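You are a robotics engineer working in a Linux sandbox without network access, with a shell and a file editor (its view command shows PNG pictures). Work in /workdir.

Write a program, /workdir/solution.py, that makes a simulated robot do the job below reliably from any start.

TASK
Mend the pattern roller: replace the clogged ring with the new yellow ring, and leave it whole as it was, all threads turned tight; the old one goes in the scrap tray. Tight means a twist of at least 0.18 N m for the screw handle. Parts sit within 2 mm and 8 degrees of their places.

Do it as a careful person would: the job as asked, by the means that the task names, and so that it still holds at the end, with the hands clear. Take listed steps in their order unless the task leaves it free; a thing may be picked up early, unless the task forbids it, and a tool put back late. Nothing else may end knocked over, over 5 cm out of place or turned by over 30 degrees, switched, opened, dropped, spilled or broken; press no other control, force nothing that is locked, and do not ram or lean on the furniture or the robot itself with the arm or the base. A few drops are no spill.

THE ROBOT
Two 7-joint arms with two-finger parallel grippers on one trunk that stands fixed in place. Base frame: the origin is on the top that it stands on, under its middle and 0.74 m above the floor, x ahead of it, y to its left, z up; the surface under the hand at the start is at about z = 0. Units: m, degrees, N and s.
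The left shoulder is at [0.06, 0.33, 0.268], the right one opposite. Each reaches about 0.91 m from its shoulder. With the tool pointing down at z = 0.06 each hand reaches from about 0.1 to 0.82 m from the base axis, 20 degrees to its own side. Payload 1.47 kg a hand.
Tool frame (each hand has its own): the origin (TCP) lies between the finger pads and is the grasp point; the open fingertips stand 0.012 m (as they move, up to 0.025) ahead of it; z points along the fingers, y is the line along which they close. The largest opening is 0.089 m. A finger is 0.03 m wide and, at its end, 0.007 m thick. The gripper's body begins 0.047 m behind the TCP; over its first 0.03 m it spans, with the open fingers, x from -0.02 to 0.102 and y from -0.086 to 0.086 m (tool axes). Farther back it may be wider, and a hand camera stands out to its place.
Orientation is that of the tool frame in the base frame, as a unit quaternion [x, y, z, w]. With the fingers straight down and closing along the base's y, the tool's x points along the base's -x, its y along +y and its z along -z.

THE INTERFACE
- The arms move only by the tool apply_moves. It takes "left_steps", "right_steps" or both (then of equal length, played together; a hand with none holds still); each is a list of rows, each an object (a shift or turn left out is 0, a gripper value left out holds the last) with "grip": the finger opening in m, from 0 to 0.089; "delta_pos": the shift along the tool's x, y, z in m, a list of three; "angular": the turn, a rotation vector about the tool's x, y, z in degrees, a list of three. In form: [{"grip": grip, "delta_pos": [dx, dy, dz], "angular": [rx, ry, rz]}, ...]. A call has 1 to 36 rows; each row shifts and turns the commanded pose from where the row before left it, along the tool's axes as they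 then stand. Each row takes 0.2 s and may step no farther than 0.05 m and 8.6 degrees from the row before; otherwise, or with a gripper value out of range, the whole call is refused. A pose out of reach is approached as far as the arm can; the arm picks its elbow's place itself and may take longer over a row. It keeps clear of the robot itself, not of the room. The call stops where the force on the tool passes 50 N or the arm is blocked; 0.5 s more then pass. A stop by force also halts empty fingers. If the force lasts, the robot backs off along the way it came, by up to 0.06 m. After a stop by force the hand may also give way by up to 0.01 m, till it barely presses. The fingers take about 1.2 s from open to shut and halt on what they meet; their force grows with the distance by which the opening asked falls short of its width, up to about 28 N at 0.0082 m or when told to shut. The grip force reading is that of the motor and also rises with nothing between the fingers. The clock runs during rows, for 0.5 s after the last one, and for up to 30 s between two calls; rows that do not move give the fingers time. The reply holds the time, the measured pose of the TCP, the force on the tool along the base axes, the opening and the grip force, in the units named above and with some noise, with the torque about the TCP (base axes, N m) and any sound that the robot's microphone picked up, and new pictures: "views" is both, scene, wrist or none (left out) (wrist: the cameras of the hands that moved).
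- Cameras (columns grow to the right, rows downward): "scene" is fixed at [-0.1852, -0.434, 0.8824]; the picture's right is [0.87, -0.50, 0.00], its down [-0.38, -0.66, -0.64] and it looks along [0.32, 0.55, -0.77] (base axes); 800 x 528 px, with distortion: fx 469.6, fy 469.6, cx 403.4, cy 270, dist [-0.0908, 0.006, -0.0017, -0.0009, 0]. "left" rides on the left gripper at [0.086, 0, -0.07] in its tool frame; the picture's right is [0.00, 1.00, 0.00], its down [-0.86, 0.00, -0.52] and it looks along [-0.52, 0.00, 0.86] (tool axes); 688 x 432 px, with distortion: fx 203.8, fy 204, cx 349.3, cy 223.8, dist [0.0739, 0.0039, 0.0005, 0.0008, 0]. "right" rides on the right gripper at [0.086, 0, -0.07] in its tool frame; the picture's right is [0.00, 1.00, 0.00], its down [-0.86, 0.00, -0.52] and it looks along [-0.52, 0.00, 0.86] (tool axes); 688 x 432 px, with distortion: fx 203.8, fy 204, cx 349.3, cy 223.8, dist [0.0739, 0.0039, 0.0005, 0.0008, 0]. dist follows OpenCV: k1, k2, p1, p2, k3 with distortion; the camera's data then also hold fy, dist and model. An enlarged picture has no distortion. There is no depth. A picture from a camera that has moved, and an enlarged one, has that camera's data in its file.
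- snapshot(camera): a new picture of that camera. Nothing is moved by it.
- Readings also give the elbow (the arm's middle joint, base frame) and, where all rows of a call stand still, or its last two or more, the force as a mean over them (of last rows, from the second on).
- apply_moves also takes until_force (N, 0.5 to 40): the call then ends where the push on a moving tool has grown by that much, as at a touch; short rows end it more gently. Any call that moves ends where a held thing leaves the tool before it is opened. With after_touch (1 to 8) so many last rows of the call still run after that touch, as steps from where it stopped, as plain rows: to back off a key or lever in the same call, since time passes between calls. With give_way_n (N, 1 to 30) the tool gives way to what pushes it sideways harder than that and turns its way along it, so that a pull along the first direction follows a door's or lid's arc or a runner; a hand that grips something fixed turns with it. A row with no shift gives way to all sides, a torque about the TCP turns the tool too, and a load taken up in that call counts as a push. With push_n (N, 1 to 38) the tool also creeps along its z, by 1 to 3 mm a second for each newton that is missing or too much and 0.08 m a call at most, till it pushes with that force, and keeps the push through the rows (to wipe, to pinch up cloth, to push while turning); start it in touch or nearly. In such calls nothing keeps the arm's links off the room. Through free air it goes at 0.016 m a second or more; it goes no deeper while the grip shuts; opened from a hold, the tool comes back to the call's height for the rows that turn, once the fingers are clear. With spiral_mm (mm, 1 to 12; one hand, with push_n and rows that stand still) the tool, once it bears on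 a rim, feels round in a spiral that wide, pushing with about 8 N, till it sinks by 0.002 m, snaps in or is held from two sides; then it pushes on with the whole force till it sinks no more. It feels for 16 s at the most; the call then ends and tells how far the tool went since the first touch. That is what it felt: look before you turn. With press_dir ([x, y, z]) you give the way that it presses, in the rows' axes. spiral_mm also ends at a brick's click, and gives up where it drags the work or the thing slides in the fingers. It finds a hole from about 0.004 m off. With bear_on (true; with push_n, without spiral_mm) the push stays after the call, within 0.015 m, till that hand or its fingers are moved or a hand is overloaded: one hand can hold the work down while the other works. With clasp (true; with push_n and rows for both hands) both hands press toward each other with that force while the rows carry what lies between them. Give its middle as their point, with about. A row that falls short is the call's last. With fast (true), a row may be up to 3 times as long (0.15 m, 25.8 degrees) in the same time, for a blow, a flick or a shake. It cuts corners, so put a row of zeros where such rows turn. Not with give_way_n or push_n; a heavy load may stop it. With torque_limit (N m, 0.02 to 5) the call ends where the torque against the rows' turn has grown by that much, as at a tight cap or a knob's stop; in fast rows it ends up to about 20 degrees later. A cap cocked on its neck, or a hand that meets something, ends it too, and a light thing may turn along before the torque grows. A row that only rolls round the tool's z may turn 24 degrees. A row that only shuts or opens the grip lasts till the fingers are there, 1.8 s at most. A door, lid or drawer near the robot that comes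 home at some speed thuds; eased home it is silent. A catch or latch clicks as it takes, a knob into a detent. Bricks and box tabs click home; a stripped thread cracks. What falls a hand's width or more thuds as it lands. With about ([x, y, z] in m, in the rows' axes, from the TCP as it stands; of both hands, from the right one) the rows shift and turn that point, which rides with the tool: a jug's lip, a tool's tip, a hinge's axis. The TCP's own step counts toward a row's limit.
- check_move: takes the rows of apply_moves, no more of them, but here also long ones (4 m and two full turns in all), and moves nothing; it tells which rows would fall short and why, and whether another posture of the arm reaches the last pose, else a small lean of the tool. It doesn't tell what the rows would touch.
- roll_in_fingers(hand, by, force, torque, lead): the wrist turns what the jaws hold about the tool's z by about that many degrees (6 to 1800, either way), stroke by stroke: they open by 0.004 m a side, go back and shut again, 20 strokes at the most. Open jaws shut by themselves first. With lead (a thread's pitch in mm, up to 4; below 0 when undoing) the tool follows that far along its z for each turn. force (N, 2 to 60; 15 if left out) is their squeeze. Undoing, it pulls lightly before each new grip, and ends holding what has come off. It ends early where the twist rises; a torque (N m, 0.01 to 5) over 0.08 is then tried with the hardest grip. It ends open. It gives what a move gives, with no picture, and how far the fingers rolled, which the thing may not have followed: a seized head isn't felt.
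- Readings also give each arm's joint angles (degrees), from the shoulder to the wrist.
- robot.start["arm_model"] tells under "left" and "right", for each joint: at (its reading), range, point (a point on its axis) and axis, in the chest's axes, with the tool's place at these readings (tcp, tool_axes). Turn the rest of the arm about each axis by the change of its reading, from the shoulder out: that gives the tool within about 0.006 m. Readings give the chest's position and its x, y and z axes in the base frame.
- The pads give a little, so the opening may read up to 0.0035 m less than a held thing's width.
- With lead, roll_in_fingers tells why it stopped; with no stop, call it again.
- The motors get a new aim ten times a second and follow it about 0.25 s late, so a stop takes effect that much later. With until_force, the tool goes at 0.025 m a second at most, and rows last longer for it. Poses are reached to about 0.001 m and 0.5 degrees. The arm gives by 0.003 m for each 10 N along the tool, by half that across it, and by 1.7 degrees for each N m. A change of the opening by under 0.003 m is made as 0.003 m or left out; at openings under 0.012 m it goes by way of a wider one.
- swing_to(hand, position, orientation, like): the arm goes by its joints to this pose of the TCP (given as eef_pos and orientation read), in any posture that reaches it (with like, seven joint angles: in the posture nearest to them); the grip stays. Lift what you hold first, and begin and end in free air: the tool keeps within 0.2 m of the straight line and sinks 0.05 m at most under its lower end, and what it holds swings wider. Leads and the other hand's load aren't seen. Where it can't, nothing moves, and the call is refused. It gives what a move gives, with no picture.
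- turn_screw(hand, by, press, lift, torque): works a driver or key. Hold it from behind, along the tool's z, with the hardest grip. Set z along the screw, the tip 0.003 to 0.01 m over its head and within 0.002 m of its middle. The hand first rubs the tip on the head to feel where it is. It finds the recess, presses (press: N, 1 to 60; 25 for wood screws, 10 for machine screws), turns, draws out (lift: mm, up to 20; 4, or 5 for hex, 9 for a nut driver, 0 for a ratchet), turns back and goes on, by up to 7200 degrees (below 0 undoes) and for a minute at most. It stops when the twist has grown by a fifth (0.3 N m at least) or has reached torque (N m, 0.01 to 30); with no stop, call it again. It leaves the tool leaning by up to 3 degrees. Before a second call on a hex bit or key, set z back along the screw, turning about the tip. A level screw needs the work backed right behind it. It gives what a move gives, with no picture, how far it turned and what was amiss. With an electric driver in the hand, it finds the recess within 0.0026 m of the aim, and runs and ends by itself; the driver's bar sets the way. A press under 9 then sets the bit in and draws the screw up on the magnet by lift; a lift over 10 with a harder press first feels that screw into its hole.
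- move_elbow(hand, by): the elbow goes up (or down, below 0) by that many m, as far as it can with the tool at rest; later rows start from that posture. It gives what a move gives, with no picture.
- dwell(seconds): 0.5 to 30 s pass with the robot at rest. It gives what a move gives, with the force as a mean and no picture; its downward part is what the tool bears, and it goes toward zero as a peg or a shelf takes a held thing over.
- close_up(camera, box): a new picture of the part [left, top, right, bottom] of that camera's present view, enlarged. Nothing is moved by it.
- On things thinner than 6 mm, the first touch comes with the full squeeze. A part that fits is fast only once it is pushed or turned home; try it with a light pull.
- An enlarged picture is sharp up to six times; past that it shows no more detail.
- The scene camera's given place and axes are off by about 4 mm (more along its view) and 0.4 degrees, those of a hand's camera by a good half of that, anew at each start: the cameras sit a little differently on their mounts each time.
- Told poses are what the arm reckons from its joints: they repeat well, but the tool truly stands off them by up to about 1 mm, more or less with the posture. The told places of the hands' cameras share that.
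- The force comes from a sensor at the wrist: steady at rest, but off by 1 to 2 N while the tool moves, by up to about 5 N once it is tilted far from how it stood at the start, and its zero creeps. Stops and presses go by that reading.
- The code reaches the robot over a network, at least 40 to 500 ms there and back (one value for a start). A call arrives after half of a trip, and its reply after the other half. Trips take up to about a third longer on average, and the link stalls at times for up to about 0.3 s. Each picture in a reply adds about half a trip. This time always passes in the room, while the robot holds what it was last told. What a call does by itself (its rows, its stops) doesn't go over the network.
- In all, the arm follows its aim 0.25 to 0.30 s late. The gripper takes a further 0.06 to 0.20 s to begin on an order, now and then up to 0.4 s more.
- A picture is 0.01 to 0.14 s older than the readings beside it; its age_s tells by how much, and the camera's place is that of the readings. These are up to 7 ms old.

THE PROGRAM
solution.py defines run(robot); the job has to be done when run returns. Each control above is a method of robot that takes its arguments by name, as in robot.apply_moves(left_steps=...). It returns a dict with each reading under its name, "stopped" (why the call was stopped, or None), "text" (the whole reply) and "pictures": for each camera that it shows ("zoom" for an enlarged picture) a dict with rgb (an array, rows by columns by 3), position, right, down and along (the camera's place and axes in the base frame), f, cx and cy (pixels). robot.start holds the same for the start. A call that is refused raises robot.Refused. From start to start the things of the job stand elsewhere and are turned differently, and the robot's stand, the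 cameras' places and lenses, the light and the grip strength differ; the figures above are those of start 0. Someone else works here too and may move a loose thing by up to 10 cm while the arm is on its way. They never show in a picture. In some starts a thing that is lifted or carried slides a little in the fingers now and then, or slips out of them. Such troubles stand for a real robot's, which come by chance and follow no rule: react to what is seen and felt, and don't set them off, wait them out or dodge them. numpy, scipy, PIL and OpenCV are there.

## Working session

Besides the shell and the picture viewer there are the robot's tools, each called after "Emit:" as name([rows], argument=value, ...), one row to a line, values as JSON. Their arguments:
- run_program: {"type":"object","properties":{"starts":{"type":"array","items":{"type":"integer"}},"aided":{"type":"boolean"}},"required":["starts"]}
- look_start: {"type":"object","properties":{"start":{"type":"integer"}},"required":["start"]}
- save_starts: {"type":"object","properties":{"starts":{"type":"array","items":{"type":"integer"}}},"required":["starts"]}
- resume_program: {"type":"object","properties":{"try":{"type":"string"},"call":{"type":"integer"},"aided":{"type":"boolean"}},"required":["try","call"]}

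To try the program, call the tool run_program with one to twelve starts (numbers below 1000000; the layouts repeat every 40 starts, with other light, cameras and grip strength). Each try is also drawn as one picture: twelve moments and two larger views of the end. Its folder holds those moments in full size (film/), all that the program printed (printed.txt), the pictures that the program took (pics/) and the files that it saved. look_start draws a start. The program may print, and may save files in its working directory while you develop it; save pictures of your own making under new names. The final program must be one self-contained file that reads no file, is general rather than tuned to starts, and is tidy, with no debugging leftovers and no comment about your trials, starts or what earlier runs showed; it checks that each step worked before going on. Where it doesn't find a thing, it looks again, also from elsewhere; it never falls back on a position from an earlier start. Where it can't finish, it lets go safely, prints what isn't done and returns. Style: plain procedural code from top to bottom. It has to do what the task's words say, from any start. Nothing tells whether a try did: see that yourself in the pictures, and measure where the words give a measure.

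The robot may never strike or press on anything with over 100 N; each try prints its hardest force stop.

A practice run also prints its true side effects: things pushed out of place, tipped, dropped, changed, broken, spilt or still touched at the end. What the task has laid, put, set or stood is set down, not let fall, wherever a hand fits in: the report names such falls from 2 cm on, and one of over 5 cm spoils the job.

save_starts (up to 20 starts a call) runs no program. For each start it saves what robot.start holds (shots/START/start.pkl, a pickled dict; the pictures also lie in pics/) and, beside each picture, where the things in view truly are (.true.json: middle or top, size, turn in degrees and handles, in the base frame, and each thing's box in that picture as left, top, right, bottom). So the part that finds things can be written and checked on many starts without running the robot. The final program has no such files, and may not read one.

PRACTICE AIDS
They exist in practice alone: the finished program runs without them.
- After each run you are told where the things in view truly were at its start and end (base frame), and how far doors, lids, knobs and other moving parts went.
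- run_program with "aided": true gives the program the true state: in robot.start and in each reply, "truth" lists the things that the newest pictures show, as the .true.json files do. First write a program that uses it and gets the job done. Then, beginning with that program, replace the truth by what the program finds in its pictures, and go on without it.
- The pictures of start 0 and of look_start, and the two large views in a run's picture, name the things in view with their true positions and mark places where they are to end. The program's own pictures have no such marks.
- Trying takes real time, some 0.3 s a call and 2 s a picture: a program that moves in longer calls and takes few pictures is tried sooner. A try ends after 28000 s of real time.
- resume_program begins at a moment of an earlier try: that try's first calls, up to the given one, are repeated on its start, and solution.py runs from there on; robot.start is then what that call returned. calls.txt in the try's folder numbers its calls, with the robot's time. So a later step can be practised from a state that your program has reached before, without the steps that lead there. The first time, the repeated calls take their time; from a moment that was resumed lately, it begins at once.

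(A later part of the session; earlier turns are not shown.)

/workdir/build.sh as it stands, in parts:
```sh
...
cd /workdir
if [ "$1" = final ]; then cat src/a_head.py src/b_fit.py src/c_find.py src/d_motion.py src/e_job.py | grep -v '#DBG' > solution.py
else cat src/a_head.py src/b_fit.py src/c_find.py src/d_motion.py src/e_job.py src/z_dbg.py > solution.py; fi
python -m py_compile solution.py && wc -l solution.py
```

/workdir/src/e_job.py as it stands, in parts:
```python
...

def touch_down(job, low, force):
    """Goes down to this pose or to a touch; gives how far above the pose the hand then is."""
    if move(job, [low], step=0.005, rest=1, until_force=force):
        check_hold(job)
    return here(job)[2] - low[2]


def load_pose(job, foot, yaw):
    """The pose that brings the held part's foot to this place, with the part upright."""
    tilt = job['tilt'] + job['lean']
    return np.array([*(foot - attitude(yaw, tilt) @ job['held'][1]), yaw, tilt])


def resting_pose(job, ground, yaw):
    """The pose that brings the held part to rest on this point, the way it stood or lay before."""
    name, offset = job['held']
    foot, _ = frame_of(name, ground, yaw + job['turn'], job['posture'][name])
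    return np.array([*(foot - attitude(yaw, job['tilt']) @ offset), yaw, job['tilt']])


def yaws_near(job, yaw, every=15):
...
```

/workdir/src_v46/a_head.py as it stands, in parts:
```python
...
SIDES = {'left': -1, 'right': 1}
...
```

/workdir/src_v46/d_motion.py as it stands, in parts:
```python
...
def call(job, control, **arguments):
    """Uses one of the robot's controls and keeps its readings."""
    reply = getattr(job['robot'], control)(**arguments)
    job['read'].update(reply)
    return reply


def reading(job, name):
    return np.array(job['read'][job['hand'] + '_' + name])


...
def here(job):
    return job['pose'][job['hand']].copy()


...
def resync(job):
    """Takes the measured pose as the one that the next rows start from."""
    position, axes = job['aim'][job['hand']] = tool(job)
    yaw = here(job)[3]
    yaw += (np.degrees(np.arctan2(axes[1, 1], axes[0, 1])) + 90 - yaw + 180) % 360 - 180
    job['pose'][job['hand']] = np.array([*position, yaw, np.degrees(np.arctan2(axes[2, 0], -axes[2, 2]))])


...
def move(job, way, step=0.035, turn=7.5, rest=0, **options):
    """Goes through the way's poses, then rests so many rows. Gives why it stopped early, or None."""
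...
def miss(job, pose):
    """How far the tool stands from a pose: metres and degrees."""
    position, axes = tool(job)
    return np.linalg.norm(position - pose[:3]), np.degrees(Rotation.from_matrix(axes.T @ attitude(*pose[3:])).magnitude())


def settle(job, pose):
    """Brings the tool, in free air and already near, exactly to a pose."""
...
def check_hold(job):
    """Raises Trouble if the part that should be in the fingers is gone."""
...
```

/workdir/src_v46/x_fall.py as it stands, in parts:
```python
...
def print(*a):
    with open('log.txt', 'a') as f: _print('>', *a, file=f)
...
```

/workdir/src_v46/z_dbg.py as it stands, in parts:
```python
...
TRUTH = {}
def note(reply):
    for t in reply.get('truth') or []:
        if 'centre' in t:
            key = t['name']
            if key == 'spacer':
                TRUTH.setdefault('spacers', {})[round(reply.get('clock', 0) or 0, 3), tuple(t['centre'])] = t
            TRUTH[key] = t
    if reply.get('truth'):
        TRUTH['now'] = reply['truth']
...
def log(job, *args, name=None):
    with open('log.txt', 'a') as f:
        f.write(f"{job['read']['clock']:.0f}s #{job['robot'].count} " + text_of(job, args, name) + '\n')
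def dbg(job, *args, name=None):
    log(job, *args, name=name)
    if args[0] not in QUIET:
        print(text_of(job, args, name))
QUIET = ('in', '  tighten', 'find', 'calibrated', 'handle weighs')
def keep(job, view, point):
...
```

View /tmp/m.png

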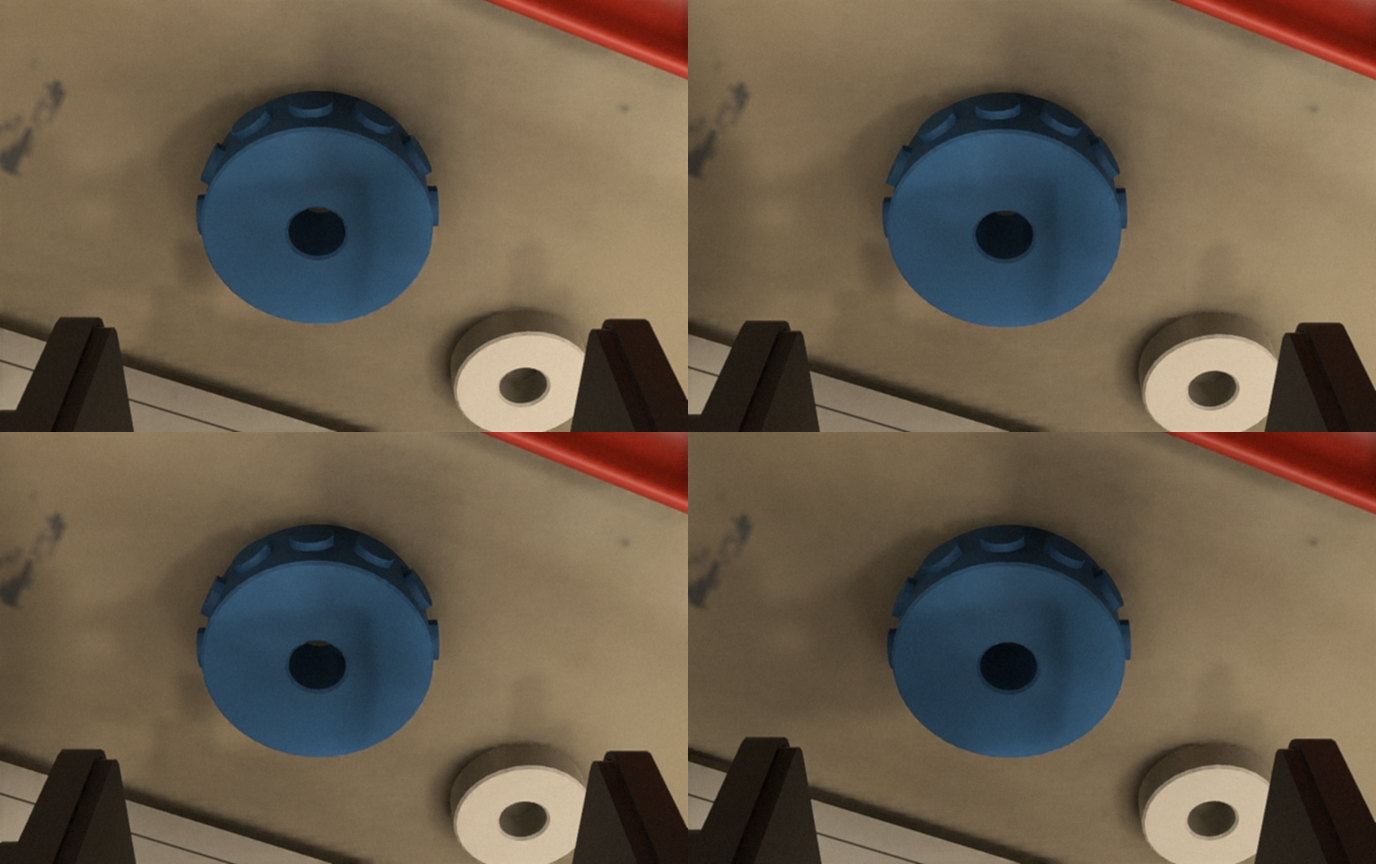

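```bash
cd /workdir; cat > solution.py <<'EOF'
def run(robot):
    print({k: v for k, v in robot.start.items() if k.startswith('right') or k in ('stopped', 'clock', 'text')})
    for rows in ([{}, {}, {}], [{'grip': 0.0}, {}, {}]):
        r = robot.apply_moves(right_steps=rows, views='wrist')
        print(r['right_width'], r['right_grip_force'], r['right_force'], r['right_eef_pos'], r['stopped'])
EOF
```

```text
(no output)
```

Emit:
resume_program(try="048_start83", call=466)

```text
start 83: the program ran to its end; ended at 705 s after 2 calls; force stops 0; side effects: none; picture: runs/049_start83/film.png
truly, at the start (base frame, m): green ring middle [0.08, 0.09, 0.071], turned -90.0 degrees; yellow ring middle [0.149, -0.03, 0.009], turned -128.0 degrees; blue ring middle [0.08, 0.09, 0.125], turned -90.0 degrees; red ring middle [0.08, 0.09, 0.152], turned -90.0 degrees; screw handle middle [0.08, 0.09, 0.188], turned -90.0 degrees; clogged ring middle [0.08, 0.09, 0.098], turned -90.0 degrees; scrap top [0.081, -0.144, 0.004], turned 99.0 degrees; pattern roller leaflet middle [0.321, 0.026, 0.133], turned -83.0 degrees
truly, at the end (base frame, m): green ring middle [0.08, 0.09, 0.071], turned -90.0 degrees; yellow ring middle [0.08, 0.09, 0.098], turned -136.0 degrees; spacer middle [0.08, 0.089, 0.111], turned -15.0 degrees; blue ring middle [0.184, -0.129, 0.009], turned -117.0 degrees; spacer middle [0.201, -0.064, 0.005], turned -58.0 degrees; red ring middle [0.176, 0.049, 0.009], turned -27.0 degrees; screw handle middle [0.152, 0.183, 0.027], turned 60.0 degrees; clogged ring middle [0.079, -0.142, 0.013], turned -35.0 degrees; scrap top [0.081, -0.144, 0.004], turned 99.0 degrees; scrap tray middle [0.081, -0.144, 0.011], turned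 99.0 degrees; pattern roller leaflet middle [0.321, 0.026, 0.133], turned -83.0 degrees; roller spindle middle [0.08, 0.09, 0.091], turned -90.0 degrees; green page middle [0.12, -0.485, 0.018], turned -90.0 degrees; jumbo hangtag middle [0.075, 0.87, 0.017], turned -90.0 degrees; oblong tile middle [0.1, 0.72, 0.006], turned -55.0 degrees; hangtag leaflet middle [0.389, 0.87, 0.133], turned -90.0 degrees
{'stopped': None, 'text': "clock: 702.2\nleft_eef_pos: [0.1421, 0.7941, 0.3917]\nleft_orientation: [0.985, -0.174, 0.0, 0.001]\nleft_force: [-0.3, -0.2, -0.2]\nleft_mean force: [-0.31, 0.06, 0.0]\nleft_ft_torque: [0.01, -0.05, 0.03]\nleft_width: 0.0888\nleft_grip_force: 0.0\nleft_joint angles: [-139.5, 0.2, 59.7, 89.8, -0.2, 90.1, -99.9]\nleft_elbow: [0.0681, 0.382, 0.5612]\nright_eef_pos: [0.1809, -0.1279, 0.0458]\nright_orientation: [-0.259, 0.966, -0.001, 0.0]\nright_force: [-0.4, -0.1, 0.3]\nright_mean force: [-0.52, -0.04, 0.25]\nright_ft_torque: [0.03, -0.07, -0.01]\nright_width: 0.0\nright_grip_force: 23.0\nright_joint angles: [-53.3, 117.2, 94.2, 167.9, -92.2, 117.5, -96.9]\nright_elbow: [0.2591, -0.5091, 0.1379]\nright joints allow a turn about the tool's z of: [0.0, -70.0]\nchest position: [0.0001, -0.0, 0.268]\nchest axes: [[1.0, 0.0, 0.0], [0.0, 1.0, 0.0], [0.0, 0.0, 1.0]]\nhead pan, tilt: [-22.1, 71.3]", 'clock': 702.2, 'right_eef_pos': [0.1809, -0.1279, 0.0458], 'right_orientation': [-0.259, 0.966, -0.001, 0.0], 'right_force': [-0.4, -0.1, 0.3], 'right_mean force': [-0.52, -0.04, 0.25], 'right_ft_torque': [0.03, -0.07, -0.01], 'right_width': 0.0, 'right_grip_force': 23.0, 'right_joint angles': [-53.3, 117.2, 94.2, 167.9, -92.2, 117.5, -96.9], 'right_elbow': [0.2591, -0.5091, 0.1379], "right joints allow a turn about the tool's z of": [0.0, -70.0]}
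0.0 22.3 [-0.5, 0.0, 0.3] [0.1809, -0.1279, 0.0458] None
0.0 22.9 [-0.5, -0.1, 0.3] [0.1809, -0.1279, 0.0458] None
```

```bash
cd /workdir; grep -n "elbow" src/*.py | cut -c1-170; cat > solution.py <<'EOF'
def run(robot):
    def show(r): print(r['clock'], r['right_eef_pos'], r['right_orientation'], r['right_joint angles'], r['right_elbow'], r['stopped'])
    show(robot.start)
    print(robot.check_move(right_steps=[{'delta_pos': [0, 0, 0.06]}])['text'])
    print(robot.check_move(right_steps=[{'delta_pos': [0, 0, 0.005]}] * 12)['text'])
    r = robot.move_elbow(hand='right', by=0.25); show(r); print(r['text'][:200])
    print(robot.check_move(right_steps=[{'delta_pos': [0, 0, 0.06]}])['text'])
    show(robot.apply_moves(right_steps=[{'delta_pos': [0, 0, 0.005]}] * 12, until_force=5))
    show(robot.apply_moves(right_steps=[{'delta_pos': [0, 0, -0.02]}] * 3))
EOF
```

```text
src/d_motion.py:81:        batch, elbow = poses[first:first + count], reading(job, 'elbow')[2]
src/d_motion.py:83:        if level and reading(job, 'elbow')[2] < min(LOWEST_ELBOW, elbow - 0.01):
src/d_motion.py:85:            return 'the elbow sinks toward the table'
src/x_fall.py:29:        dbg(job, 'BACK', round(job['read']['clock'] - t), 'elbow', round(LOW[0], 2), name='handle'); LOW[0] = 9
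src/x_fall.py:44:    r = _call(job, control, **kw); LOW[0] = min(LOW[0], reading(job, 'elbow')[2]); return r
```

Emit:
resume_program(try="048_start83", call=463)

```text
start 83: the program ran to its end; ended at 702 s after 6 calls; force stops 0; side effects: none; picture: runs/050_start83/film.png
truly, at the start (base frame, m): green ring middle [0.08, 0.09, 0.071], turned -90.0 degrees; yellow ring middle [0.149, -0.03, 0.009], turned -128.0 degrees; blue ring middle [0.08, 0.09, 0.125], turned -90.0 degrees; red ring middle [0.08, 0.09, 0.152], turned -90.0 degrees; screw handle middle [0.08, 0.09, 0.188], turned -90.0 degrees; clogged ring middle [0.08, 0.09, 0.098], turned -90.0 degrees; scrap top [0.081, -0.144, 0.004], turned 99.0 degrees; pattern roller leaflet middle [0.321, 0.026, 0.133], turned -83.0 degrees
truly, at the end (base frame, m): green ring middle [0.08, 0.09, 0.071], turned -90.0 degrees; spacer middle [0.08, 0.09, 0.084], turned -90.0 degrees; yellow ring middle [0.08, 0.09, 0.098], turned -136.0 degrees; spacer middle [0.08, 0.089, 0.111], turned -15.0 degrees; blue ring middle [0.184, -0.129, 0.009], turned -117.0 degrees; spacer middle [0.201, -0.064, 0.005], turned -58.0 degrees; red ring middle [0.176, 0.049, 0.009], turned -27.0 degrees; screw handle middle [0.152, 0.183, 0.027], turned 60.0 degrees; clogged ring middle [0.079, -0.142, 0.013], turned -35.0 degrees; scrap top [0.081, -0.144, 0.004], turned 99.0 degrees; scrap tray middle [0.081, -0.144, 0.011], turned 99.0 degrees; pattern roller leaflet middle [0.321, 0.026, 0.133], turned -83.0 degrees; roller spindle middle [0.08, 0.09, 0.091], turned -90.0 degrees; green page middle [0.12, -0.485, 0.018], turned -90.0 degrees; jumbo hangtag middle [0.075, 0.87, 0.017],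 turned -90.0 degrees; oblong tile middle [0.1, 0.72, 0.006], turned -55.0 degrees
695.2 [0.178, -0.1245, 0.0863] [-0.258, 0.966, 0.0, 0.0] [-62.5, 67.9, 113.7, 167.7, -62.4, 73.2, -104.2] [0.2241, -0.5421, 0.3979] None
every row is in reach
every row is in reach
697.4 [0.1783, -0.124, 0.0859] [-0.259, 0.966, -0.001, 0.0] [-103.9, 35.9, 159.6, 172.8, -17.7, 42.8, -137.5] [0.0461, -0.462, 0.5339] None
clock: 697.4
left_eef_pos: [0.1419, 0.794, 0.3916]
left_orientation: [0.985, -0.175, 0.0, 0.001]
left_force: [-0.4, 0.0, 0.2]
left_ft_torque: [-0.02, -0.07, 0.03]
left_width: 0.0888
left_grip_force: 0
every row is in reach
700.7 [0.1782, -0.124, 0.0261] [-0.259, 0.966, -0.001, 0.0] [-93.5, 19.1, 144.2, 174.5, -28.5, 23.8, -131.3] [0.087, -0.388, 0.559] None
702.0 [0.1781, -0.1236, 0.0857] [-0.258, 0.966, 0.0, 0.002] [-95.7, 38.0, 149.3, 172.3, -26.6, 44.6, -131.2] [0.072, -0.477, 0.527] None
```

```bash
cd /workdir; python3 - <<'EOF'
p='src/e_job.py'; s=open(p).read()
a=s.index('def touch_down'); b=s.index('def load_pose')
s=s[:a]+'''def touch_down(job, low, force):
    """Goes down to this pose or to a touch, with a raised elbow if the arm falls short; gives how far above it the hand is."""
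    start = here(job)
    for _ in range(2):
        was = reading(job, 'elbow')[2], reading(job, 'joint angles')[3]  #DBG
        touched = move(job, [low], step=0.005, rest=1, until_force=force)
        log(job, 'DOWN', round(was[0], 2), round(was[1]), round(reading(job, 'elbow')[2], 2), round(miss(job, low)[0] * 1000, 1), bool(touched), low)  #DBG
        if touched or miss(job, low)[0] < 0.004:
            break
        dbg(job, 'SHORT', low, reading(job, 'joint angles'))  #DBG
        resync(job)
        move(job, [start], step=0.015)
        call(job, 'move_elbow', hand=job['hand'], by=0.4)
        resync(job)
        settle(job, start)
    check_hold(job)
    return here(job)[2] - low[2]


'''+s[b:]
open(p,'w').write(s)
p='src/z_dbg.py'; s=open(p).read()
s=s.replace('''            note(reply)
''','''            note(reply)
            low = min(reply.get(h + '_elbow', [0, 0, 1])[2] for h in SIDES)
            if low < 0.3:
                with open('log.txt', 'a') as f:
                    f.write(f"{reply['clock']:.0f}s #{self.count} ELBOW {low} {reply['left_eef_pos']} {reply['right_eef_pos']} {reply['left_elbow']} {reply['right_elbow']}\\n")
''')
s=s.replace("QUIET = (","QUIET = ('odd grasp', ")
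open(p,'w').write(s)
EOF
./build.sh
```

```text
1530 solution.py
```

Emit:
run_program(starts=[83,88,89,90,91,92,93,94,95,97,98,99])

```text
start 83: the program ran to its end; ended at 885 s after 514 calls; force stops 0; side effects: none; picture: runs/051_start83/film.png
truly, at the start (base frame, m): green ring middle [0.08, 0.09, 0.071], turned -90.0 degrees; yellow ring middle [0.149, -0.03, 0.009], turned -128.0 degrees; blue ring middle [0.08, 0.09, 0.125], turned -90.0 degrees; red ring middle [0.08, 0.09, 0.152], turned -90.0 degrees; screw handle middle [0.08, 0.09, 0.188], turned -90.0 degrees; clogged ring middle [0.08, 0.09, 0.098], turned -90.0 degrees; scrap top [0.081, -0.144, 0.004], turned 99.0 degrees; pattern roller leaflet middle [0.321, 0.026, 0.133], turned -83.0 degrees
truly, at the end (base frame, m): green ring middle [0.08, 0.09, 0.071], turned -92.0 degrees; yellow ring middle [0.08, 0.09, 0.098], turned -154.0 degrees; blue ring middle [0.08, 0.091, 0.125], turned -91.0 degrees; red ring middle [0.08, 0.091, 0.152], turned -92.0 degrees; screw handle middle [0.08, 0.09, 0.188], turned 35.0 degrees; clogged ring middle [0.079, -0.142, 0.013], turned -34.0 degrees; scrap top [0.081, -0.144, 0.004], turned 99.0 degrees; pattern roller leaflet middle [0.321, 0.026, 0.133], turned -83.0 degrees; oblong tile middle [0.1, 0.72, 0.006], turned -55.0 degrees; hangtag leaflet middle [0.389, 0.87, 0.133], turned -90.0 degrees; round tile middle [0.02, 0.72, 0.006], turned -90.0 degrees; arched tile middle [0.1, 0.65, 0.006], turned -110.0 degrees; scrap tray middle [0.081, -0.144, 0.011], turned 99.0 degrees; square tile middle [0.02, 0.65, 0.006], turned -65.0 degrees; triangular tile middle [0.102, 0.581, 0.006], turned -70.0 degrees
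SHORT [  0.084  -0.143   0.024 150.     40.   ] [  56.   -47.1  -21.8  181.    25.5   59.9 -123.5]
SHORT [  0.084  -0.143   0.024 150.     40.   ] [  56.   -47.1  -21.8  181.    25.5   59.9 -123.5]
Looking again: something is in the way of the clogged ring
   at 435.4 [  0.084  -0.143   0.066 150.     40.   ] None
The handle took 6.1 turns and a twist of 0.37 N m.
The roller is mended: the yellow ring is in, the handle is tight, the clogged ring is in the tray.

start 88: the program ran to its end; ended at 832 s after 520 calls; force stops 0; side effects: none; picture: runs/051_start88/film.png
truly, at the start (base frame, m): green ring middle [0.13, 0.14, 0.071], turned -90.0 degrees; yellow ring middle [0.221, 0.148, 0.009], turned 21.0 degrees; blue ring middle [0.13, 0.14, 0.125], turned -90.0 degrees; red ring middle [0.13, 0.14, 0.152], turned -90.0 degrees; screw handle middle [0.13, 0.14, 0.188], turned -90.0 degrees; clogged ring middle [0.13, 0.14, 0.098], turned -90.0 degrees; scrap top [0.08, -0.16, 0.004], turned -90.0 degrees; pattern roller leaflet middle [0.411, 0.228, 0.133], turned -97.0 degrees
truly, at the end (base frame, m): green ring middle [0.13, 0.14, 0.071], turned -93.0 degrees; yellow ring middle [0.13, 0.14, 0.098], turned 39.0 degrees; blue ring middle [0.13, 0.14, 0.125], turned -92.0 degrees; red ring middle [0.13, 0.14, 0.152], turned -93.0 degrees; screw handle middle [0.13, 0.14, 0.188], turned 2.0 degrees; clogged ring middle [0.073, -0.157, 0.013], turned -18.0 degrees; scrap top [0.08, -0.16, 0.004], turned -90.0 degrees; pattern roller leaflet middle [0.411, 0.228, 0.133], turned -97.0 degrees; oblong tile middle [0.15, 0.77, 0.006], turned -55.0 degrees; round tile middle [0.07, 0.77, 0.006], turned -90.0 degrees; arched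 tile middle [0.15, 0.7, 0.006], turned -110.0 degrees; jumbo hangtag middle [0.125, 0.92, 0.017], turned -90.0 degrees; square tile middle [0.07, 0.7, 0.006], turned -65.0 degrees; triangular tile middle [0.152, 0.631, 0.006], turned -70.0 degrees; oval tile middle [0.07, 0.63, 0.006], turned -120.0 degrees; scrap tray middle [0.08, -0.16, 0.011], turned -90.0 degrees
The handle took 6.2 turns and a twist of 0.35 N m.
The roller is mended: the yellow ring is in, the handle is tight, the clogged ring is in the tray.

start 89: the program ran to its end; ended at 850 s after 509 calls; force stops 0; side effects: none; picture: runs/051_start89/film.png
truly, at the start (base frame, m): green ring middle [0.13, 0.14, 0.071], turned -90.0 degrees; spacer middle [0.13, 0.14, 0.084], turned -90.0 degrees; yellow ring middle [0.089, 0.014, 0.009], turned -5.0 degrees; spacer middle [0.13, 0.14, 0.111], turned -90.0 degrees; blue ring middle [0.13, 0.14, 0.125], turned -90.0 degrees; spacer middle [0.13, 0.14, 0.138], turned -90.0 degrees; red ring middle [0.13, 0.14, 0.152], turned -90.0 degrees; screw handle middle [0.13, 0.14, 0.188], turned -90.0 degrees; clogged ring middle [0.13, 0.14, 0.098], turned -90.0 degrees; scrap top [0.08, -0.16, 0.004], turned -90.0 degrees; pattern roller leaflet middle [0.381, 0.123, 0.133], turned -95.0 degrees; roller spindle middle [0.13, 0.14, 0.091], turned -90.0 degrees
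truly, at the end (base frame, m): green ring middle [0.13, 0.14, 0.071], turned -93.0 degrees; spacer middle [0.13, 0.14, 0.084], turned -93.0 degrees; yellow ring middle [0.13, 0.14, 0.098], turned -56.0 degrees; spacer middle [0.13, 0.14, 0.111], turned -80.0 degrees; blue ring middle [0.13, 0.14, 0.125], turned -92.0 degrees; spacer middle [0.129, 0.14, 0.138], turned -79.0 degrees; red ring middle [0.13, 0.14, 0.152], turned -94.0 degrees; screw handle middle [0.13, 0.14, 0.188], turned 2.0 degrees; clogged ring middle [0.083, -0.158, 0.013], turned 0.0 degrees; scrap top [0.08, -0.16, 0.004], turned -90.0 degrees; roller spindle middle [0.13, 0.14, 0.091], turned -93.0 degrees; pattern roller leaflet middle [0.381, 0.123, 0.133], turned -95.0 degrees; oblong tile middle [0.15, 0.77, 0.006], turned -55.0 degrees; round tile middle [0.07, 0.77, 0.006], turned -90.0 degrees; arched tile middle [0.15, 0.7, 0.006], turned -110.0 degrees; jumbo hangtag middle [0.125, 0.92, 0.017], turned -90.0 degrees
SLID lower spacer 0.61 [-0.     0.037  3.168] 1.2 nominal [129.1   139.105 191.901]
The handle took 6.2 turns and a twist of 0.33 N m.
The roller is mended: the yellow ring is in, the handle is tight, the clogged ring is in the tray.

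start 90: the program ran to its end; ended at 935 s after 487 calls; force stops 0; side effects: none; picture: runs/051_start90/film.png
truly, at the start (base frame, m): green ring middle [0.08, 0.09, 0.071], turned -90.0 degrees; yellow ring middle [0.184, -0.015, 0.009], turned 117.0 degrees; spacer middle [0.08, 0.09, 0.111], turned -90.0 degrees; blue ring middle [0.08, 0.09, 0.125], turned -90.0 degrees; spacer middle [0.08, 0.09, 0.138], turned -90.0 degrees; red ring middle [0.08, 0.09, 0.152], turned -90.0 degrees; screw handle middle [0.08, 0.09, 0.188], turned -90.0 degrees; clogged ring middle [0.08, 0.09, 0.098], turned -90.0 degrees; scrap top [0.136, -0.119, 0.004], turned 180.0 degrees; pattern roller leaflet middle [0.378, 0.077, 0.133], turned -89.0 degrees; scrap tray middle [0.136, -0.119, 0.011], turned 180.0 degrees
truly, at the end (base frame, m): green ring middle [0.08, 0.09, 0.071], turned -92.0 degrees; yellow ring middle [0.08, 0.091, 0.098], turned 89.0 degrees; spacer middle [0.08, 0.09, 0.111], turned -83.0 degrees; blue ring middle [0.079, 0.09, 0.125], turned -92.0 degrees; spacer middle [0.08, 0.09, 0.138], turned -92.0 degrees; red ring middle [0.079, 0.09, 0.152], turned -92.0 degrees; screw handle middle [0.08, 0.09, 0.188], turned 32.0 degrees; clogged ring middle [0.13, -0.123, 0.013], turned -49.0 degrees; scrap top [0.136, -0.119, 0.004], turned 180.0 degrees; pattern roller leaflet middle [0.378, 0.077, 0.133], turned -89.0 degrees; jumbo hangtag middle [0.075, 0.87, 0.017], turned -90.0 degrees; oblong tile middle [0.1, 0.72, 0.006], turned -55.0 degrees; hangtag leaflet middle [0.389, 0.87, 0.133], turned -90.0 degrees; scrap tray middle [0.136, -0.119, 0.011], turned 180.0 degrees; round tile middle [0.02, 0.72, 0.006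], turned -90.0 degrees; arched tile middle [0.1, 0.65, 0.006], turned -110.0 degrees
The handle took 6.1 turns and a twist of 0.34 N m.
The roller is mended: the yellow ring is in, the handle is tight, the clogged ring is in the tray.

start 91: the program ran to its end; ended at 841 s after 504 calls; force stops 0; side effects: none; picture: runs/051_start91/film.png
truly, at the start (base frame, m): green ring middle [0.18, 0.14, 0.071], turned -90.0 degrees; yellow ring middle [0.188, -0.025, 0.009], turned 36.0 degrees; blue ring middle [0.18, 0.14, 0.125], turned -90.0 degrees; red ring middle [0.18, 0.14, 0.152], turned -90.0 degrees; screw handle middle [0.18, 0.14, 0.188], turned -90.0 degrees; clogged ring middle [0.18, 0.14, 0.098], turned -90.0 degrees; scrap top [0.13, -0.16, 0.004], turned -90.0 degrees; pattern roller leaflet middle [0.433, 0.232, 0.133], turned -72.0 degrees; triangular tile middle [0.202, 0.631, 0.006], turned -70.0 degrees
truly, at the end (base frame, m): green ring middle [0.18, 0.14, 0.071], turned -93.0 degrees; yellow ring middle [0.18, 0.14, 0.098], turned 6.0 degrees; blue ring middle [0.18, 0.14, 0.125], turned -93.0 degrees; red ring middle [0.179, 0.14, 0.152], turned -93.0 degrees; screw handle middle [0.18, 0.14, 0.188], turned 3.0 degrees; clogged ring middle [0.13, -0.157, 0.013], turned -33.0 degrees; scrap top [0.13, -0.16, 0.004], turned -90.0 degrees; pattern roller leaflet middle [0.433, 0.232, 0.133], turned -72.0 degrees; round tile middle [0.12, 0.77, 0.006], turned -90.0 degrees; oblong tile middle [0.2, 0.77, 0.006], turned -55.0 degrees; square tile middle [0.12, 0.7, 0.006], turned -65.0 degrees; arched tile middle [0.2, 0.7, 0.006], turned -110.0 degrees; jumbo hangtag middle [0.175, 0.92, 0.017], turned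 -90.0 degrees; oval tile middle [0.12, 0.63, 0.006], turned -120.0 degrees; triangular tile middle [0.202, 0.631, 0.006], turned -70.0 degrees; scrap tray middle [0.13, -0.16, 0.011], turned -90.0 degrees
The handle took 6.2 turns and a twist of 0.38 N m.
The roller is mended: the yellow ring is in, the handle is tight, the clogged ring is in the tray.

start 92: the program ran to its end; ended at 909 s after 545 calls; force stops 0; side effects: none; picture: runs/051_start92/film.png
truly, at the start (base frame, m): green ring middle [0.13, 0.14, 0.071], turned -90.0 degrees; yellow ring middle [0.237, -0.062, 0.009], turned -46.0 degrees; blue ring middle [0.13, 0.14, 0.125], turned -90.0 degrees; red ring middle [0.13, 0.14, 0.152], turned -90.0 degrees; screw handle middle [0.13, 0.14, 0.188], turned -90.0 degrees; clogged ring middle [0.13, 0.14, 0.098], turned -90.0 degrees; scrap top [0.08, -0.16, 0.004], turned -90.0 degrees; pattern roller leaflet middle [0.431, 0.086, 0.133], turned -90.0 degrees
truly, at the end (base frame, m): green ring middle [0.131, 0.14, 0.071], turned -93.0 degrees; yellow ring middle [0.13, 0.14, 0.098], turned -25.0 degrees; blue ring middle [0.13, 0.14, 0.125], turned -93.0 degrees; red ring middle [0.13, 0.14, 0.152], turned -94.0 degrees; screw handle middle [0.13, 0.14, 0.188], turned 6.0 degrees; clogged ring middle [0.078, -0.156, 0.013], turned -18.0 degrees; scrap top [0.08, -0.16, 0.004], turned -90.0 degrees; pattern roller leaflet middle [0.431, 0.086, 0.133], turned -90.0 degrees; oblong tile middle [0.15, 0.77, 0.006], turned -55.0 degrees; arched tile middle [0.15, 0.7, 0.006], turned -110.0 degrees; jumbo hangtag middle [0.125, 0.92, 0.017], turned -90.0 degrees; triangular tile middle [0.152, 0.631, 0.006],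 turned -70.0 degrees; scrap tray middle [0.08, -0.16, 0.011], turned -90.0 degrees; hangtag leaflet middle [0.439, 0.92, 0.133], turned -90.0 degrees
Looking again: the fingers did not close on the yellow ring
   at 438.2 [  0.239  -0.068   0.03  105.     40.   ] None
The handle took 6.2 turns and a twist of 0.34 N m.
The roller is mended: the yellow ring is in, the handle is tight, the clogged ring is in the tray.

start 93: the program ran to its end; ended at 826 s after 504 calls; force stops 0; side effects: none; picture: runs/051_start93/film.png
truly, at the start (base frame, m): green ring middle [0.18, 0.09, 0.071], turned -90.0 degrees; yellow ring middle [0.29, -0.003, 0.009], turned 81.0 degrees; blue ring middle [0.18, 0.09, 0.125], turned -90.0 degrees; red ring middle [0.18, 0.09, 0.152], turned -90.0 degrees; screw handle middle [0.18, 0.09, 0.188], turned -90.0 degrees; clogged ring middle [0.18, 0.09, 0.098], turned -90.0 degrees; scrap top [0.2, -0.123, 0.004], turned -57.0 degrees; pattern roller leaflet middle [0.45, -0.028, 0.133], turned -89.0 degrees; scrap tray middle [0.2, -0.123, 0.011], turned -57.0 degrees
truly, at the end (base frame, m): green ring middle [0.18, 0.09, 0.071], turned -93.0 degrees; yellow ring middle [0.18, 0.09, 0.098], turned 93.0 degrees; blue ring middle [0.18, 0.09, 0.125], turned -89.0 degrees; red ring middle [0.18, 0.09, 0.152], turned -88.0 degrees; screw handle middle [0.18, 0.09, 0.188], turned 6.0 degrees; clogged ring middle [0.196, -0.12, 0.013], turned -62.0 degrees; scrap top [0.2, -0.123, 0.004], turned -57.0 degrees; jumbo hangtag middle [0.175, 0.87, 0.017], turned -90.0 degrees; round tile middle [0.12, 0.72, 0.006], turned -90.0 degrees; oblong tile middle [0.2, 0.72, 0.006], turned -55.0 degrees; pattern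 roller leaflet middle [0.45, -0.028, 0.133], turned -89.0 degrees; scrap tray middle [0.2, -0.123, 0.011], turned -57.0 degrees; square tile middle [0.12, 0.65, 0.006], turned -65.0 degrees; arched tile middle [0.2, 0.65, 0.006], turned -110.0 degrees; oval tile middle [0.12, 0.58, 0.006], turned -120.0 degrees; triangular tile middle [0.202, 0.581, 0.006], turned -70.0 degrees
The handle took 6.2 turns and a twist of 0.33 N m.
The roller is mended: the yellow ring is in, the handle is tight, the clogged ring is in the tray.

start 94: the program ran to its end; ended at 1008 s after 554 calls; force stops 0; side effects: none; picture: runs/051_start94/film.png
truly, at the start (base frame, m): green ring middle [0.18, 0.09, 0.071], turned -90.0 degrees; yellow ring middle [0.091, -0.133, 0.009], turned -8.0 degrees; blue ring middle [0.18, 0.09, 0.125], turned -90.0 degrees; red ring middle [0.18, 0.09, 0.152], turned -90.0 degrees; screw handle middle [0.18, 0.09, 0.188], turned -90.0 degrees; clogged ring middle [0.18, 0.09, 0.098], turned -90.0 degrees; scrap top [0.215, -0.162, 0.004], turned 20.0 degrees; pattern roller leaflet middle [0.49, 0.114, 0.133], turned -94.0 degrees; roller spindle middle [0.18, 0.09, 0.091], turned -90.0 degrees; scrap tray middle [0.215, -0.162, 0.011], turned 20.0 degrees
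truly, at the end (base frame, m): green ring middle [0.18, 0.09, 0.071], turned -93.0 degrees; yellow ring middle [0.18, 0.091, 0.098], turned -38.0 degrees; blue ring middle [0.18, 0.09, 0.125], turned -94.0 degrees; red ring middle [0.18, 0.09, 0.152], turned -93.0 degrees; screw handle middle [0.18, 0.09, 0.188], turned 8.0 degrees; clogged ring middle [0.214, -0.159, 0.013], turned -48.0 degrees; scrap top [0.215, -0.162, 0.004], turned 20.0 degrees; round tile middle [0.12, 0.72, 0.006], turned -90.0 degrees; oblong tile middle [0.2, 0.72, 0.006], turned -55.0 degrees; pattern roller leaflet middle [0.49, 0.114, 0.133], turned -94.0 degrees; square tile middle [0.12, 0.65, 0.006], turned -65.0 degrees; arched tile middle [0.2, 0.65, 0.006], turned -110.0 degrees; scrap tray middle [0.215, -0.162, 0.011], turned 20.0 degrees; oval tile middle [0.12, 0.58, 0.006], turned -120.0 degrees; triangular tile middle [0.202, 0.581, 0.006], turned -70.0 degrees
straighten [ 3.006 -0.     0.103]
Looking again: the arm did not get through (None)
   at 521.9 [  0.138  -0.032   0.146 105.199  40.072] None
The handle took 6.2 turns and a twist of 0.36 N m.
The roller is mended: the yellow ring is in, the handle is tight, the clogged ring is in the tray.

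start 95: the program ran to its end; ended at 840 s after 541 calls; force stops 0; side effects: none; picture: runs/051_start95/film.png
truly, at the start (base frame, m): green ring middle [0.18, 0.09, 0.071], turned -90.0 degrees; yellow ring middle [0.278, 0.061, 0.009], turned -37.0 degrees; blue ring middle [0.18, 0.09, 0.125], turned -90.0 degrees; red ring middle [0.18, 0.09, 0.152], turned -90.0 degrees; screw handle middle [0.18, 0.09, 0.188], turned -90.0 degrees; clogged ring middle [0.18, 0.09, 0.098], turned -90.0 degrees; scrap top [0.252, -0.095, 0.004], turned 76.0 degrees; pattern roller leaflet middle [0.477, -0.025, 0.133], turned -99.0 degrees; roller spindle middle [0.18, 0.09, 0.091], turned -90.0 degrees; scrap tray middle [0.252, -0.095, 0.011], turned 76.0 degrees
truly, at the end (base frame, m): green ring middle [0.18, 0.09, 0.071], turned -93.0 degrees; yellow ring middle [0.181, 0.09, 0.098], turned -32.0 degrees; blue ring middle [0.18, 0.09, 0.125], turned -87.0 degrees; red ring middle [0.18, 0.09, 0.152], turned -94.0 degrees; screw handle middle [0.18, 0.09, 0.188], turned 5.0 degrees; clogged ring middle [0.25, -0.091, 0.013], turned -93.0 degrees; scrap top [0.252, -0.095, 0.004], turned 76.0 degrees; jumbo hangtag middle [0.175, 0.87, 0.017], turned -90.0 degrees; round tile middle [0.12, 0.72, 0.006], turned -90.0 degrees; oblong tile middle [0.2, 0.72, 0.006], turned -55.0 degrees; scrap tray middle [0.252, -0.095, 0.011], turned 76.0 degrees; square tile middle [0.12, 0.65, 0.006], turned -65.0 degrees; arched tile middle [0.2, 0.65, 0.006], turned -110.0 degrees; pattern roller leaflet middle [0.477, -0.025, 0.133], turned -99.0 degrees; oval tile middle [0.12, 0.58, 0.006], turned -120.0 degrees; triangular tile middle [0.202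, 0.581, 0.006], turned -70.0 degrees
MISSED handle 9.6
MISSED handle 10.1
MISSED handle 9.5
The handle took 6.2 turns and a twist of 0.37 N m.
The roller is mended: the yellow ring is in, the handle is tight, the clogged ring is in the tray.

start 97: the program ran to its end; ended at 804 s after 484 calls; force stops 0; side effects: none; picture: runs/051_start97/film.png
truly, at the start (base frame, m): green ring middle [0.13, 0.14, 0.071], turned -90.0 degrees; yellow ring middle [0.125, 0.017, 0.009], turned 62.0 degrees; blue ring middle [0.13, 0.14, 0.125], turned -90.0 degrees; red ring middle [0.13, 0.14, 0.152], turned -90.0 degrees; screw handle middle [0.13, 0.14, 0.188], turned -90.0 degrees; clogged ring middle [0.13, 0.14, 0.098], turned -90.0 degrees; scrap top [0.08, -0.16, 0.004], turned -90.0 degrees; pattern roller leaflet middle [0.376, 0.108, 0.133], turned -90.0 degrees
truly, at the end (base frame, m): green ring middle [0.13, 0.14, 0.071], turned -92.0 degrees; yellow ring middle [0.13, 0.14, 0.098], turned 34.0 degrees; blue ring middle [0.129, 0.14, 0.125], turned -93.0 degrees; red ring middle [0.13, 0.14, 0.152], turned -93.0 degrees; screw handle middle [0.13, 0.14, 0.188], turned 35.0 degrees; clogged ring middle [0.078, -0.157, 0.013], turned -34.0 degrees; scrap top [0.08, -0.16, 0.004], turned -90.0 degrees; pattern roller leaflet middle [0.376, 0.108, 0.133], turned -90.0 degrees; oblong tile middle [0.15, 0.77, 0.006], turned -55.0 degrees; round tile middle [0.07, 0.77, 0.006], turned -90.0 degrees; arched tile middle [0.15, 0.7, 0.006], turned -110.0 degrees; jumbo hangtag middle [0.125, 0.92, 0.017], turned -90.0 degrees; square tile middle [0.07, 0.7, 0.006], turned -65.0 degrees; triangular tile middle [0.152, 0.631,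 0.006], turned -70.0 degrees; oval tile middle [0.07, 0.63, 0.006], turned -120.0 degrees; scrap tray middle [0.08, -0.16, 0.011], turned -90.0 degrees
The handle took 6.1 turns and a twist of 0.37 N m.
The roller is mended: the yellow ring is in, the handle is tight, the clogged ring is in the tray.

start 98: the program ran to its end; ended at 860 s after 522 calls; force stops 0; side effects: none; picture: runs/051_start98/film.png
truly, at the start (base frame, m): green ring middle [0.18, 0.09, 0.071], turned -90.0 degrees; yellow ring middle [0.011, 0.101, 0.009], turned 66.0 degrees; spacer middle [0.18, 0.09, 0.111], turned -90.0 degrees; blue ring middle [0.18, 0.09, 0.125], turned -90.0 degrees; spacer middle [0.18, 0.09, 0.138], turned -90.0 degrees; red ring middle [0.18, 0.09, 0.152], turned -90.0 degrees; screw handle middle [0.18, 0.09, 0.188], turned -90.0 degrees; clogged ring middle [0.18, 0.09, 0.098], turned -90.0 degrees; scrap top [0.209, -0.021, 0.004], turned 8.0 degrees; pattern roller leaflet middle [0.466, 0.022, 0.133], turned -91.0 degrees; roller spindle middle [0.18, 0.09, 0.091], turned -90.0 degrees; triangular tile middle [0.202, 0.581, 0.006], turned -70.0 degrees; scrap tray middle [0.209, -0.021, 0.011], turned 8.0 degrees
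truly, at the end (base frame, m): green ring middle [0.18, 0.09, 0.071], turned -93.0 degrees; yellow ring middle [0.18, 0.09, 0.098], turned 94.0 degrees; spacer middle [0.18, 0.09, 0.111], turned -92.0 degrees; blue ring middle [0.18, 0.09, 0.125], turned -93.0 degrees; spacer middle [0.18, 0.091, 0.138], turned -94.0 degrees; red ring middle [0.18, 0.09, 0.152], turned -94.0 degrees; screw handle middle [0.18, 0.09, 0.188], turned 10.0 degrees; clogged ring middle [0.207, -0.02, 0.013], turned -62.0 degrees; scrap top [0.209, -0.021, 0.004], turned 8.0 degrees; roller spindle middle [0.18, 0.09, 0.091], turned -93.0 degrees; scrap tray middle [0.209, -0.021, 0.011], turned 8.0 degrees; jumbo hangtag middle [0.175, 0.87, 0.017], turned -90.0 degrees; pattern roller leaflet middle [0.466, 0.022, 0.133], turned -91.0 degrees; oblong tile middle [0.2, 0.72, 0.006], turned -55.0 degrees; arched tile middle [0.2, 0.65, 0.006], turned -110.0 degrees; oval tile middle [0.12, 0.58, 0.006], turned -120.0 degrees
The handle took 6.2 turns and a twist of 0.33 N m.
The roller is mended: the yellow ring is in, the handle is tight, the clogged ring is in the tray.

start 99: the program ran to its end; ended at 1479 s after 833 calls; force stops 0; side effects: none; picture: runs/051_start99/film.png
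truly, at the start (base frame, m): green ring middle [0.13, 0.09, 0.071], turned -90.0 degrees; yellow ring middle [0.224, 0.155, 0.009], turned -106.0 degrees; blue ring middle [0.13, 0.09, 0.125], turned -90.0 degrees; red ring middle [0.13, 0.09, 0.152], turned -90.0 degrees; screw handle middle [0.13, 0.09, 0.188], turned -90.0 degrees; clogged ring middle [0.13, 0.09, 0.098], turned -90.0 degrees; scrap top [0.141, -0.175, 0.004], turned -107.0 degrees; pattern roller leaflet middle [0.416, 0.135, 0.133], turned -82.0 degrees; triangular tile middle [0.152, 0.581, 0.006], turned -70.0 degrees; arched tile middle [0.15, 0.65, 0.006], turned -110.0 degrees
truly, at the end (base frame, m): green ring middle [0.13, 0.09, 0.071], turned -93.0 degrees; yellow ring middle [0.13, 0.09, 0.098], turned -120.0 degrees; blue ring middle [0.13, 0.09, 0.125], turned -93.0 degrees; red ring middle [0.13, 0.09, 0.152], turned -94.0 degrees; screw handle middle [0.13, 0.09, 0.188], turned -71.0 degrees; clogged ring middle [0.152, -0.16, 0.013], turned -31.0 degrees; scrap top [0.154, -0.159, 0.004], turned -111.0 degrees; pattern roller leaflet middle [0.416, 0.135, 0.133], turned -82.0 degrees; jumbo hangtag middle [0.125, 0.87, 0.017], turned -90.0 degrees; oblong tile middle [0.15, 0.72, 0.006], turned -55.0 degrees; round tile middle [0.07, 0.72, 0.006], turned -90.0 degrees; square tile middle [0.07, 0.65, 0.006], turned -65.0 degrees; scrap tray middle [0.154, -0.159, 0.011], turned -111.0 degrees; hangtag leaflet middle [0.439, 0.87, 0.133], turned -90.0 degrees; triangular tile middle [0.152, 0.581, 0.006], turned -70.0 degrees; oval tile middle [0.07, 0.58, 0.006], turned -120.0 degrees
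Looking again: the handle slipped out of the fingers
   at 228.7 [  0.168  -0.024   0.198 209.907  -0.059] stopped in row 8 (right hand): the held thing left the tool; the commanded pose is now the measured one
FALLEN handle [ 0.135 -0.215  0.004] 73.5 (0, 97)
SHORT [  0.128  -0.212   0.034 163.5    40.   ] [  36.2  -17.9  -15.2  173.6   23.2   58.3 -158.8]
SHORT [  0.128  -0.212   0.034 163.5    40.   ] [  36.5  -17.8  -15.   173.4   22.9   58.5 -158.3]
Looking again: the fingers did not get round the handle
   at 305.7 [  0.128  -0.212   0.079 163.5    40.   ] None
FALLEN handle [ 0.134 -0.216  0.004] 72.0 (0, 97)
Looking again: the fingers did not close on the handle
   at 372.1 [  0.13   -0.211   0.034 163.05   40.   ] None
SLID upper spacer 0.62 [0.033 0.008 3.092] -0.3 nominal [130.1    89.198 193.001]
Looking again: neither hand can get at the handle
   at 842.8 [   0.3     0.1     0.38 -180.      0.  ] None
Looking again: neither hand can get at the handle
   at 951.2 [   0.3     0.1     0.38 -180.      0.  ] None
Looking again: the handle has to be laid where it can be taken better
   at 1091.3 [  0.245  -0.042   0.088 -60.039 -20.102] None
FALLEN handle [ 0.244 -0.04   0.   ] 118.8 (0, 97)
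Looking again: the handle has to be laid where it can be taken better
   at 1183.8 [  0.243  -0.038   0.086 -59.49    0.057] None
FALLEN handle [ 0.24  -0.035  0.   ] -59.55 (0, 97)
The handle took 6.1 turns and a twist of 0.31 N m.
The roller is mended: the yellow ring is in, the handle is tight, the clogged ring is in the tray.
```

```bash
cd /workdir; grep -c ELBOW runs/051_*/log.txt | tr '\n' ' '; echo; for d in runs/051_*; do grep ELBOW $d/log.txt | sort -k4 -n | head -2 | sed "s|^|${d#runs/051_} |" | cut -c1-170; done; cat runs/051_*/log.txt | grep DOWN | python3 -c "
import sys,numpy as np
R=[l.split() for l in sys.stdin]
a=np.array([[float(r[3]),float(r[4]),float(r[5]),float(r[6]),r[7]=='True'] for r in R])
print(len(a)); nt=a[a[:,4]==0]
print('untouched miss',np.histogram(nt[:,3],[0,0.5,1,1.5,2,3,4,10,100])[0])
print('elbow after',np.histogram(a[:,2],[0,.2,.3,.35,.4,.45,.5,.7])[0])
for r,x in zip(R,a):
    if x[2]<0.33 or (x[4]==0 and x[3]>1.5): print(' '.join(r))
"; grep -B3 -A8 "MISSED" runs/051_start95/log.txt | cut -c1-150 | head -40
```

```text
runs/051_start83/log.txt:0 runs/051_start88/log.txt:9 runs/051_start89/log.txt:9 runs/051_start90/log.txt:0 runs/051_start91/log.txt:18 runs/051_start92/log.txt:11 runs/051_start93/log.txt:0 runs/051_start94/log.txt:0 runs/051_start95/log.txt:0 runs/051_start97/log.txt:0 runs/051_start98/log.txt:0 runs/051_start99/log.txt:0 
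start88 400s #240 ELBOW 0.236 [0.1419, 0.7941, 0.392] [0.0815, -0.1558, 0.0667] [0.0678, 0.382, 0.5611] [0.2171, -0.581, 0.236]
start88 395s #234 ELBOW 0.2371 [0.1419, 0.7941, 0.392] [0.0811, -0.1563, 0.1081] [0.0678, 0.382, 0.5611] [0.2221, -0.578, 0.2371]
start89 412s #236 ELBOW 0.287 [0.1415, 0.7937, 0.3915] [0.0885, -0.1562, 0.0392] [0.0709, 0.381, 0.561] [0.2741, -0.5362, 0.287]
start89 413s #237 ELBOW 0.287 [0.1415, 0.7937, 0.3915] [0.0886, -0.1561, 0.0392] [0.0709, 0.381, 0.561] [0.2741, -0.5362, 0.287]
start91 409s #232 ELBOW 0.229 [0.1418, 0.7937, 0.3916] [0.1358, -0.1594, 0.0643] [0.0689, 0.3821, 0.561] [0.1619, -0.6072, 0.229]
start91 411s #233 ELBOW 0.2311 [0.1418, 0.7938, 0.3916] [0.1369, -0.1592, 0.0361] [0.0689, 0.3821, 0.561] [0.1621, -0.6069, 0.2311]
start92 434s #248 ELBOW 0.261 [0.1421, 0.7947, 0.3921] [0.2388, -0.0676, 0.0305] [0.067, 0.3843, 0.5609] [0.1671, -0.608, 0.261]
start92 436s #249 ELBOW 0.261 [0.1422, 0.7947, 0.3921] [0.2389, -0.0676, 0.0304] [0.067, 0.3843, 0.5609] [0.1661, -0.6082, 0.261]
314
untouched miss [42 86 33  3  1  0  0  4]
elbow after [  0   5   3  11  30  65 200]
423s #230 DOWN 0.5 181 0.5 77.6 False [ 0.084 -0.143 0.024 150. 40. ]
430s #237 DOWN 0.5 181 0.5 77.6 False [ 0.084 -0.143 0.024 150. 40. ]
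384s #224 DOWN 0.48 146 0.51 2.3 False [ 0.133 0.134 0.119 110. 40. ]
402s #241 DOWN 0.24 166 0.24 12.0 True [ 0.083 -0.156 0.024 180. 40. ]
412s #236 DOWN 0.29 160 0.29 14.6 True [ 0.087 -0.156 0.025 195. 40. ]
411s #233 DOWN 0.23 163 0.23 13.0 True [ 0.136 -0.16 0.023 165. 40. ]
427s #245 DOWN 0.25 156 0.24 0.6 False [ 0.192 -0.03 0.03 135. 40. ]
415s #236 DOWN 0.31 167 0.31 13.5 True [ 0.084 -0.157 0.022 180. 40. ]
434s #248 DOWN 0.27 166 0.26 0.4 False [ 0.239 -0.068 0.03 105. 40. ]
418s #222 DOWN 0.53 154 0.52 1.7 False [ 0.182 0.085 0.119 110. 40. ]
393s #235 DOWN 0.31 167 0.31 13.2 True [ 0.251 -0.098 0.023 105. 40. ]
408s #247 DOWN 0.32 144 0.3 1.0 False [ 0.281 0.055 0.03 105. 40. ]
390s #224 DOWN 0.56 145 0.56 1.6 False [ 0.132 0.134 0.119 110. 40. ]
291s #162 DOWN 0.55 173 0.56 12.4 False [ 0.128 -0.212 0.034 163.5 40. ]
301s #169 DOWN 0.55 173 0.56 12.7 False [ 0.128 -0.212 0.034 163.5 40. ]
597s #384 load handle 0.57 [ 0.205 -1.17   0.39 ] -0.3 ac 0 al 0 nominal [179.075  91.055 192.   ] yaw 150.0
603s #387 DOWN 0.47 119 0.47 9.6 True [  0.181   0.091   0.206 150.      0.   ]
604s #388 threaded handle 9.6 [0.45 0.72 0.3 ]
604s #388 MISSED handle 9.6
607s #392 load handle 0.55 [-0.031 -1.17   0.588] 0.9 ac 0 al 0 nominal [181.408  91.187 192.163] yaw 150.092
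615s #397 DOWN 0.47 119 0.47 10.1 True [  0.179   0.092   0.206 150.      0.   ]
616s #398 threaded handle 10.1 [0.26 0.57 0.01]
616s #398 MISSED handle 10.1
620s #402 load handle 0.54 [ 0.015 -0.975 -0.519] -0.4 ac 0 al 0 nominal [178.439  91.569 193.367] yaw 149.62
626s #405 DOWN 0.47 119 0.47 9.5 True [  0.182   0.09    0.206 150.      0.   ]
627s #406 threaded handle 9.5 [0.13 0.44 0.39]
627s #406 MISSED handle 9.5
630s #410 load handle 0.55 [-0.031 -0.975  0.263] 0.9 ac 0 al 0 nominal [182.802  89.703 193.054] yaw 150.093
635s #412 DOWN 0.48 119 0.47 4.5 True [  0.179   0.09    0.206 150.      0.   ]
636s #413 threaded handle 4.4 [0.33 0.31 0.41]
640s #417 measure handle [0.425] [182.313  89.449 164.5  ] -31
651s #425 DOWN 0.48 116 0.47 0.2 False [  0.181   0.091   0.21  149.25    0.   ]
771s #477   tighten 2155.6 0.1 0.024
779s #482   tighten 2158.6 0.1 0.024
781s #484   tighten 2161.6 0.12 0.024
```

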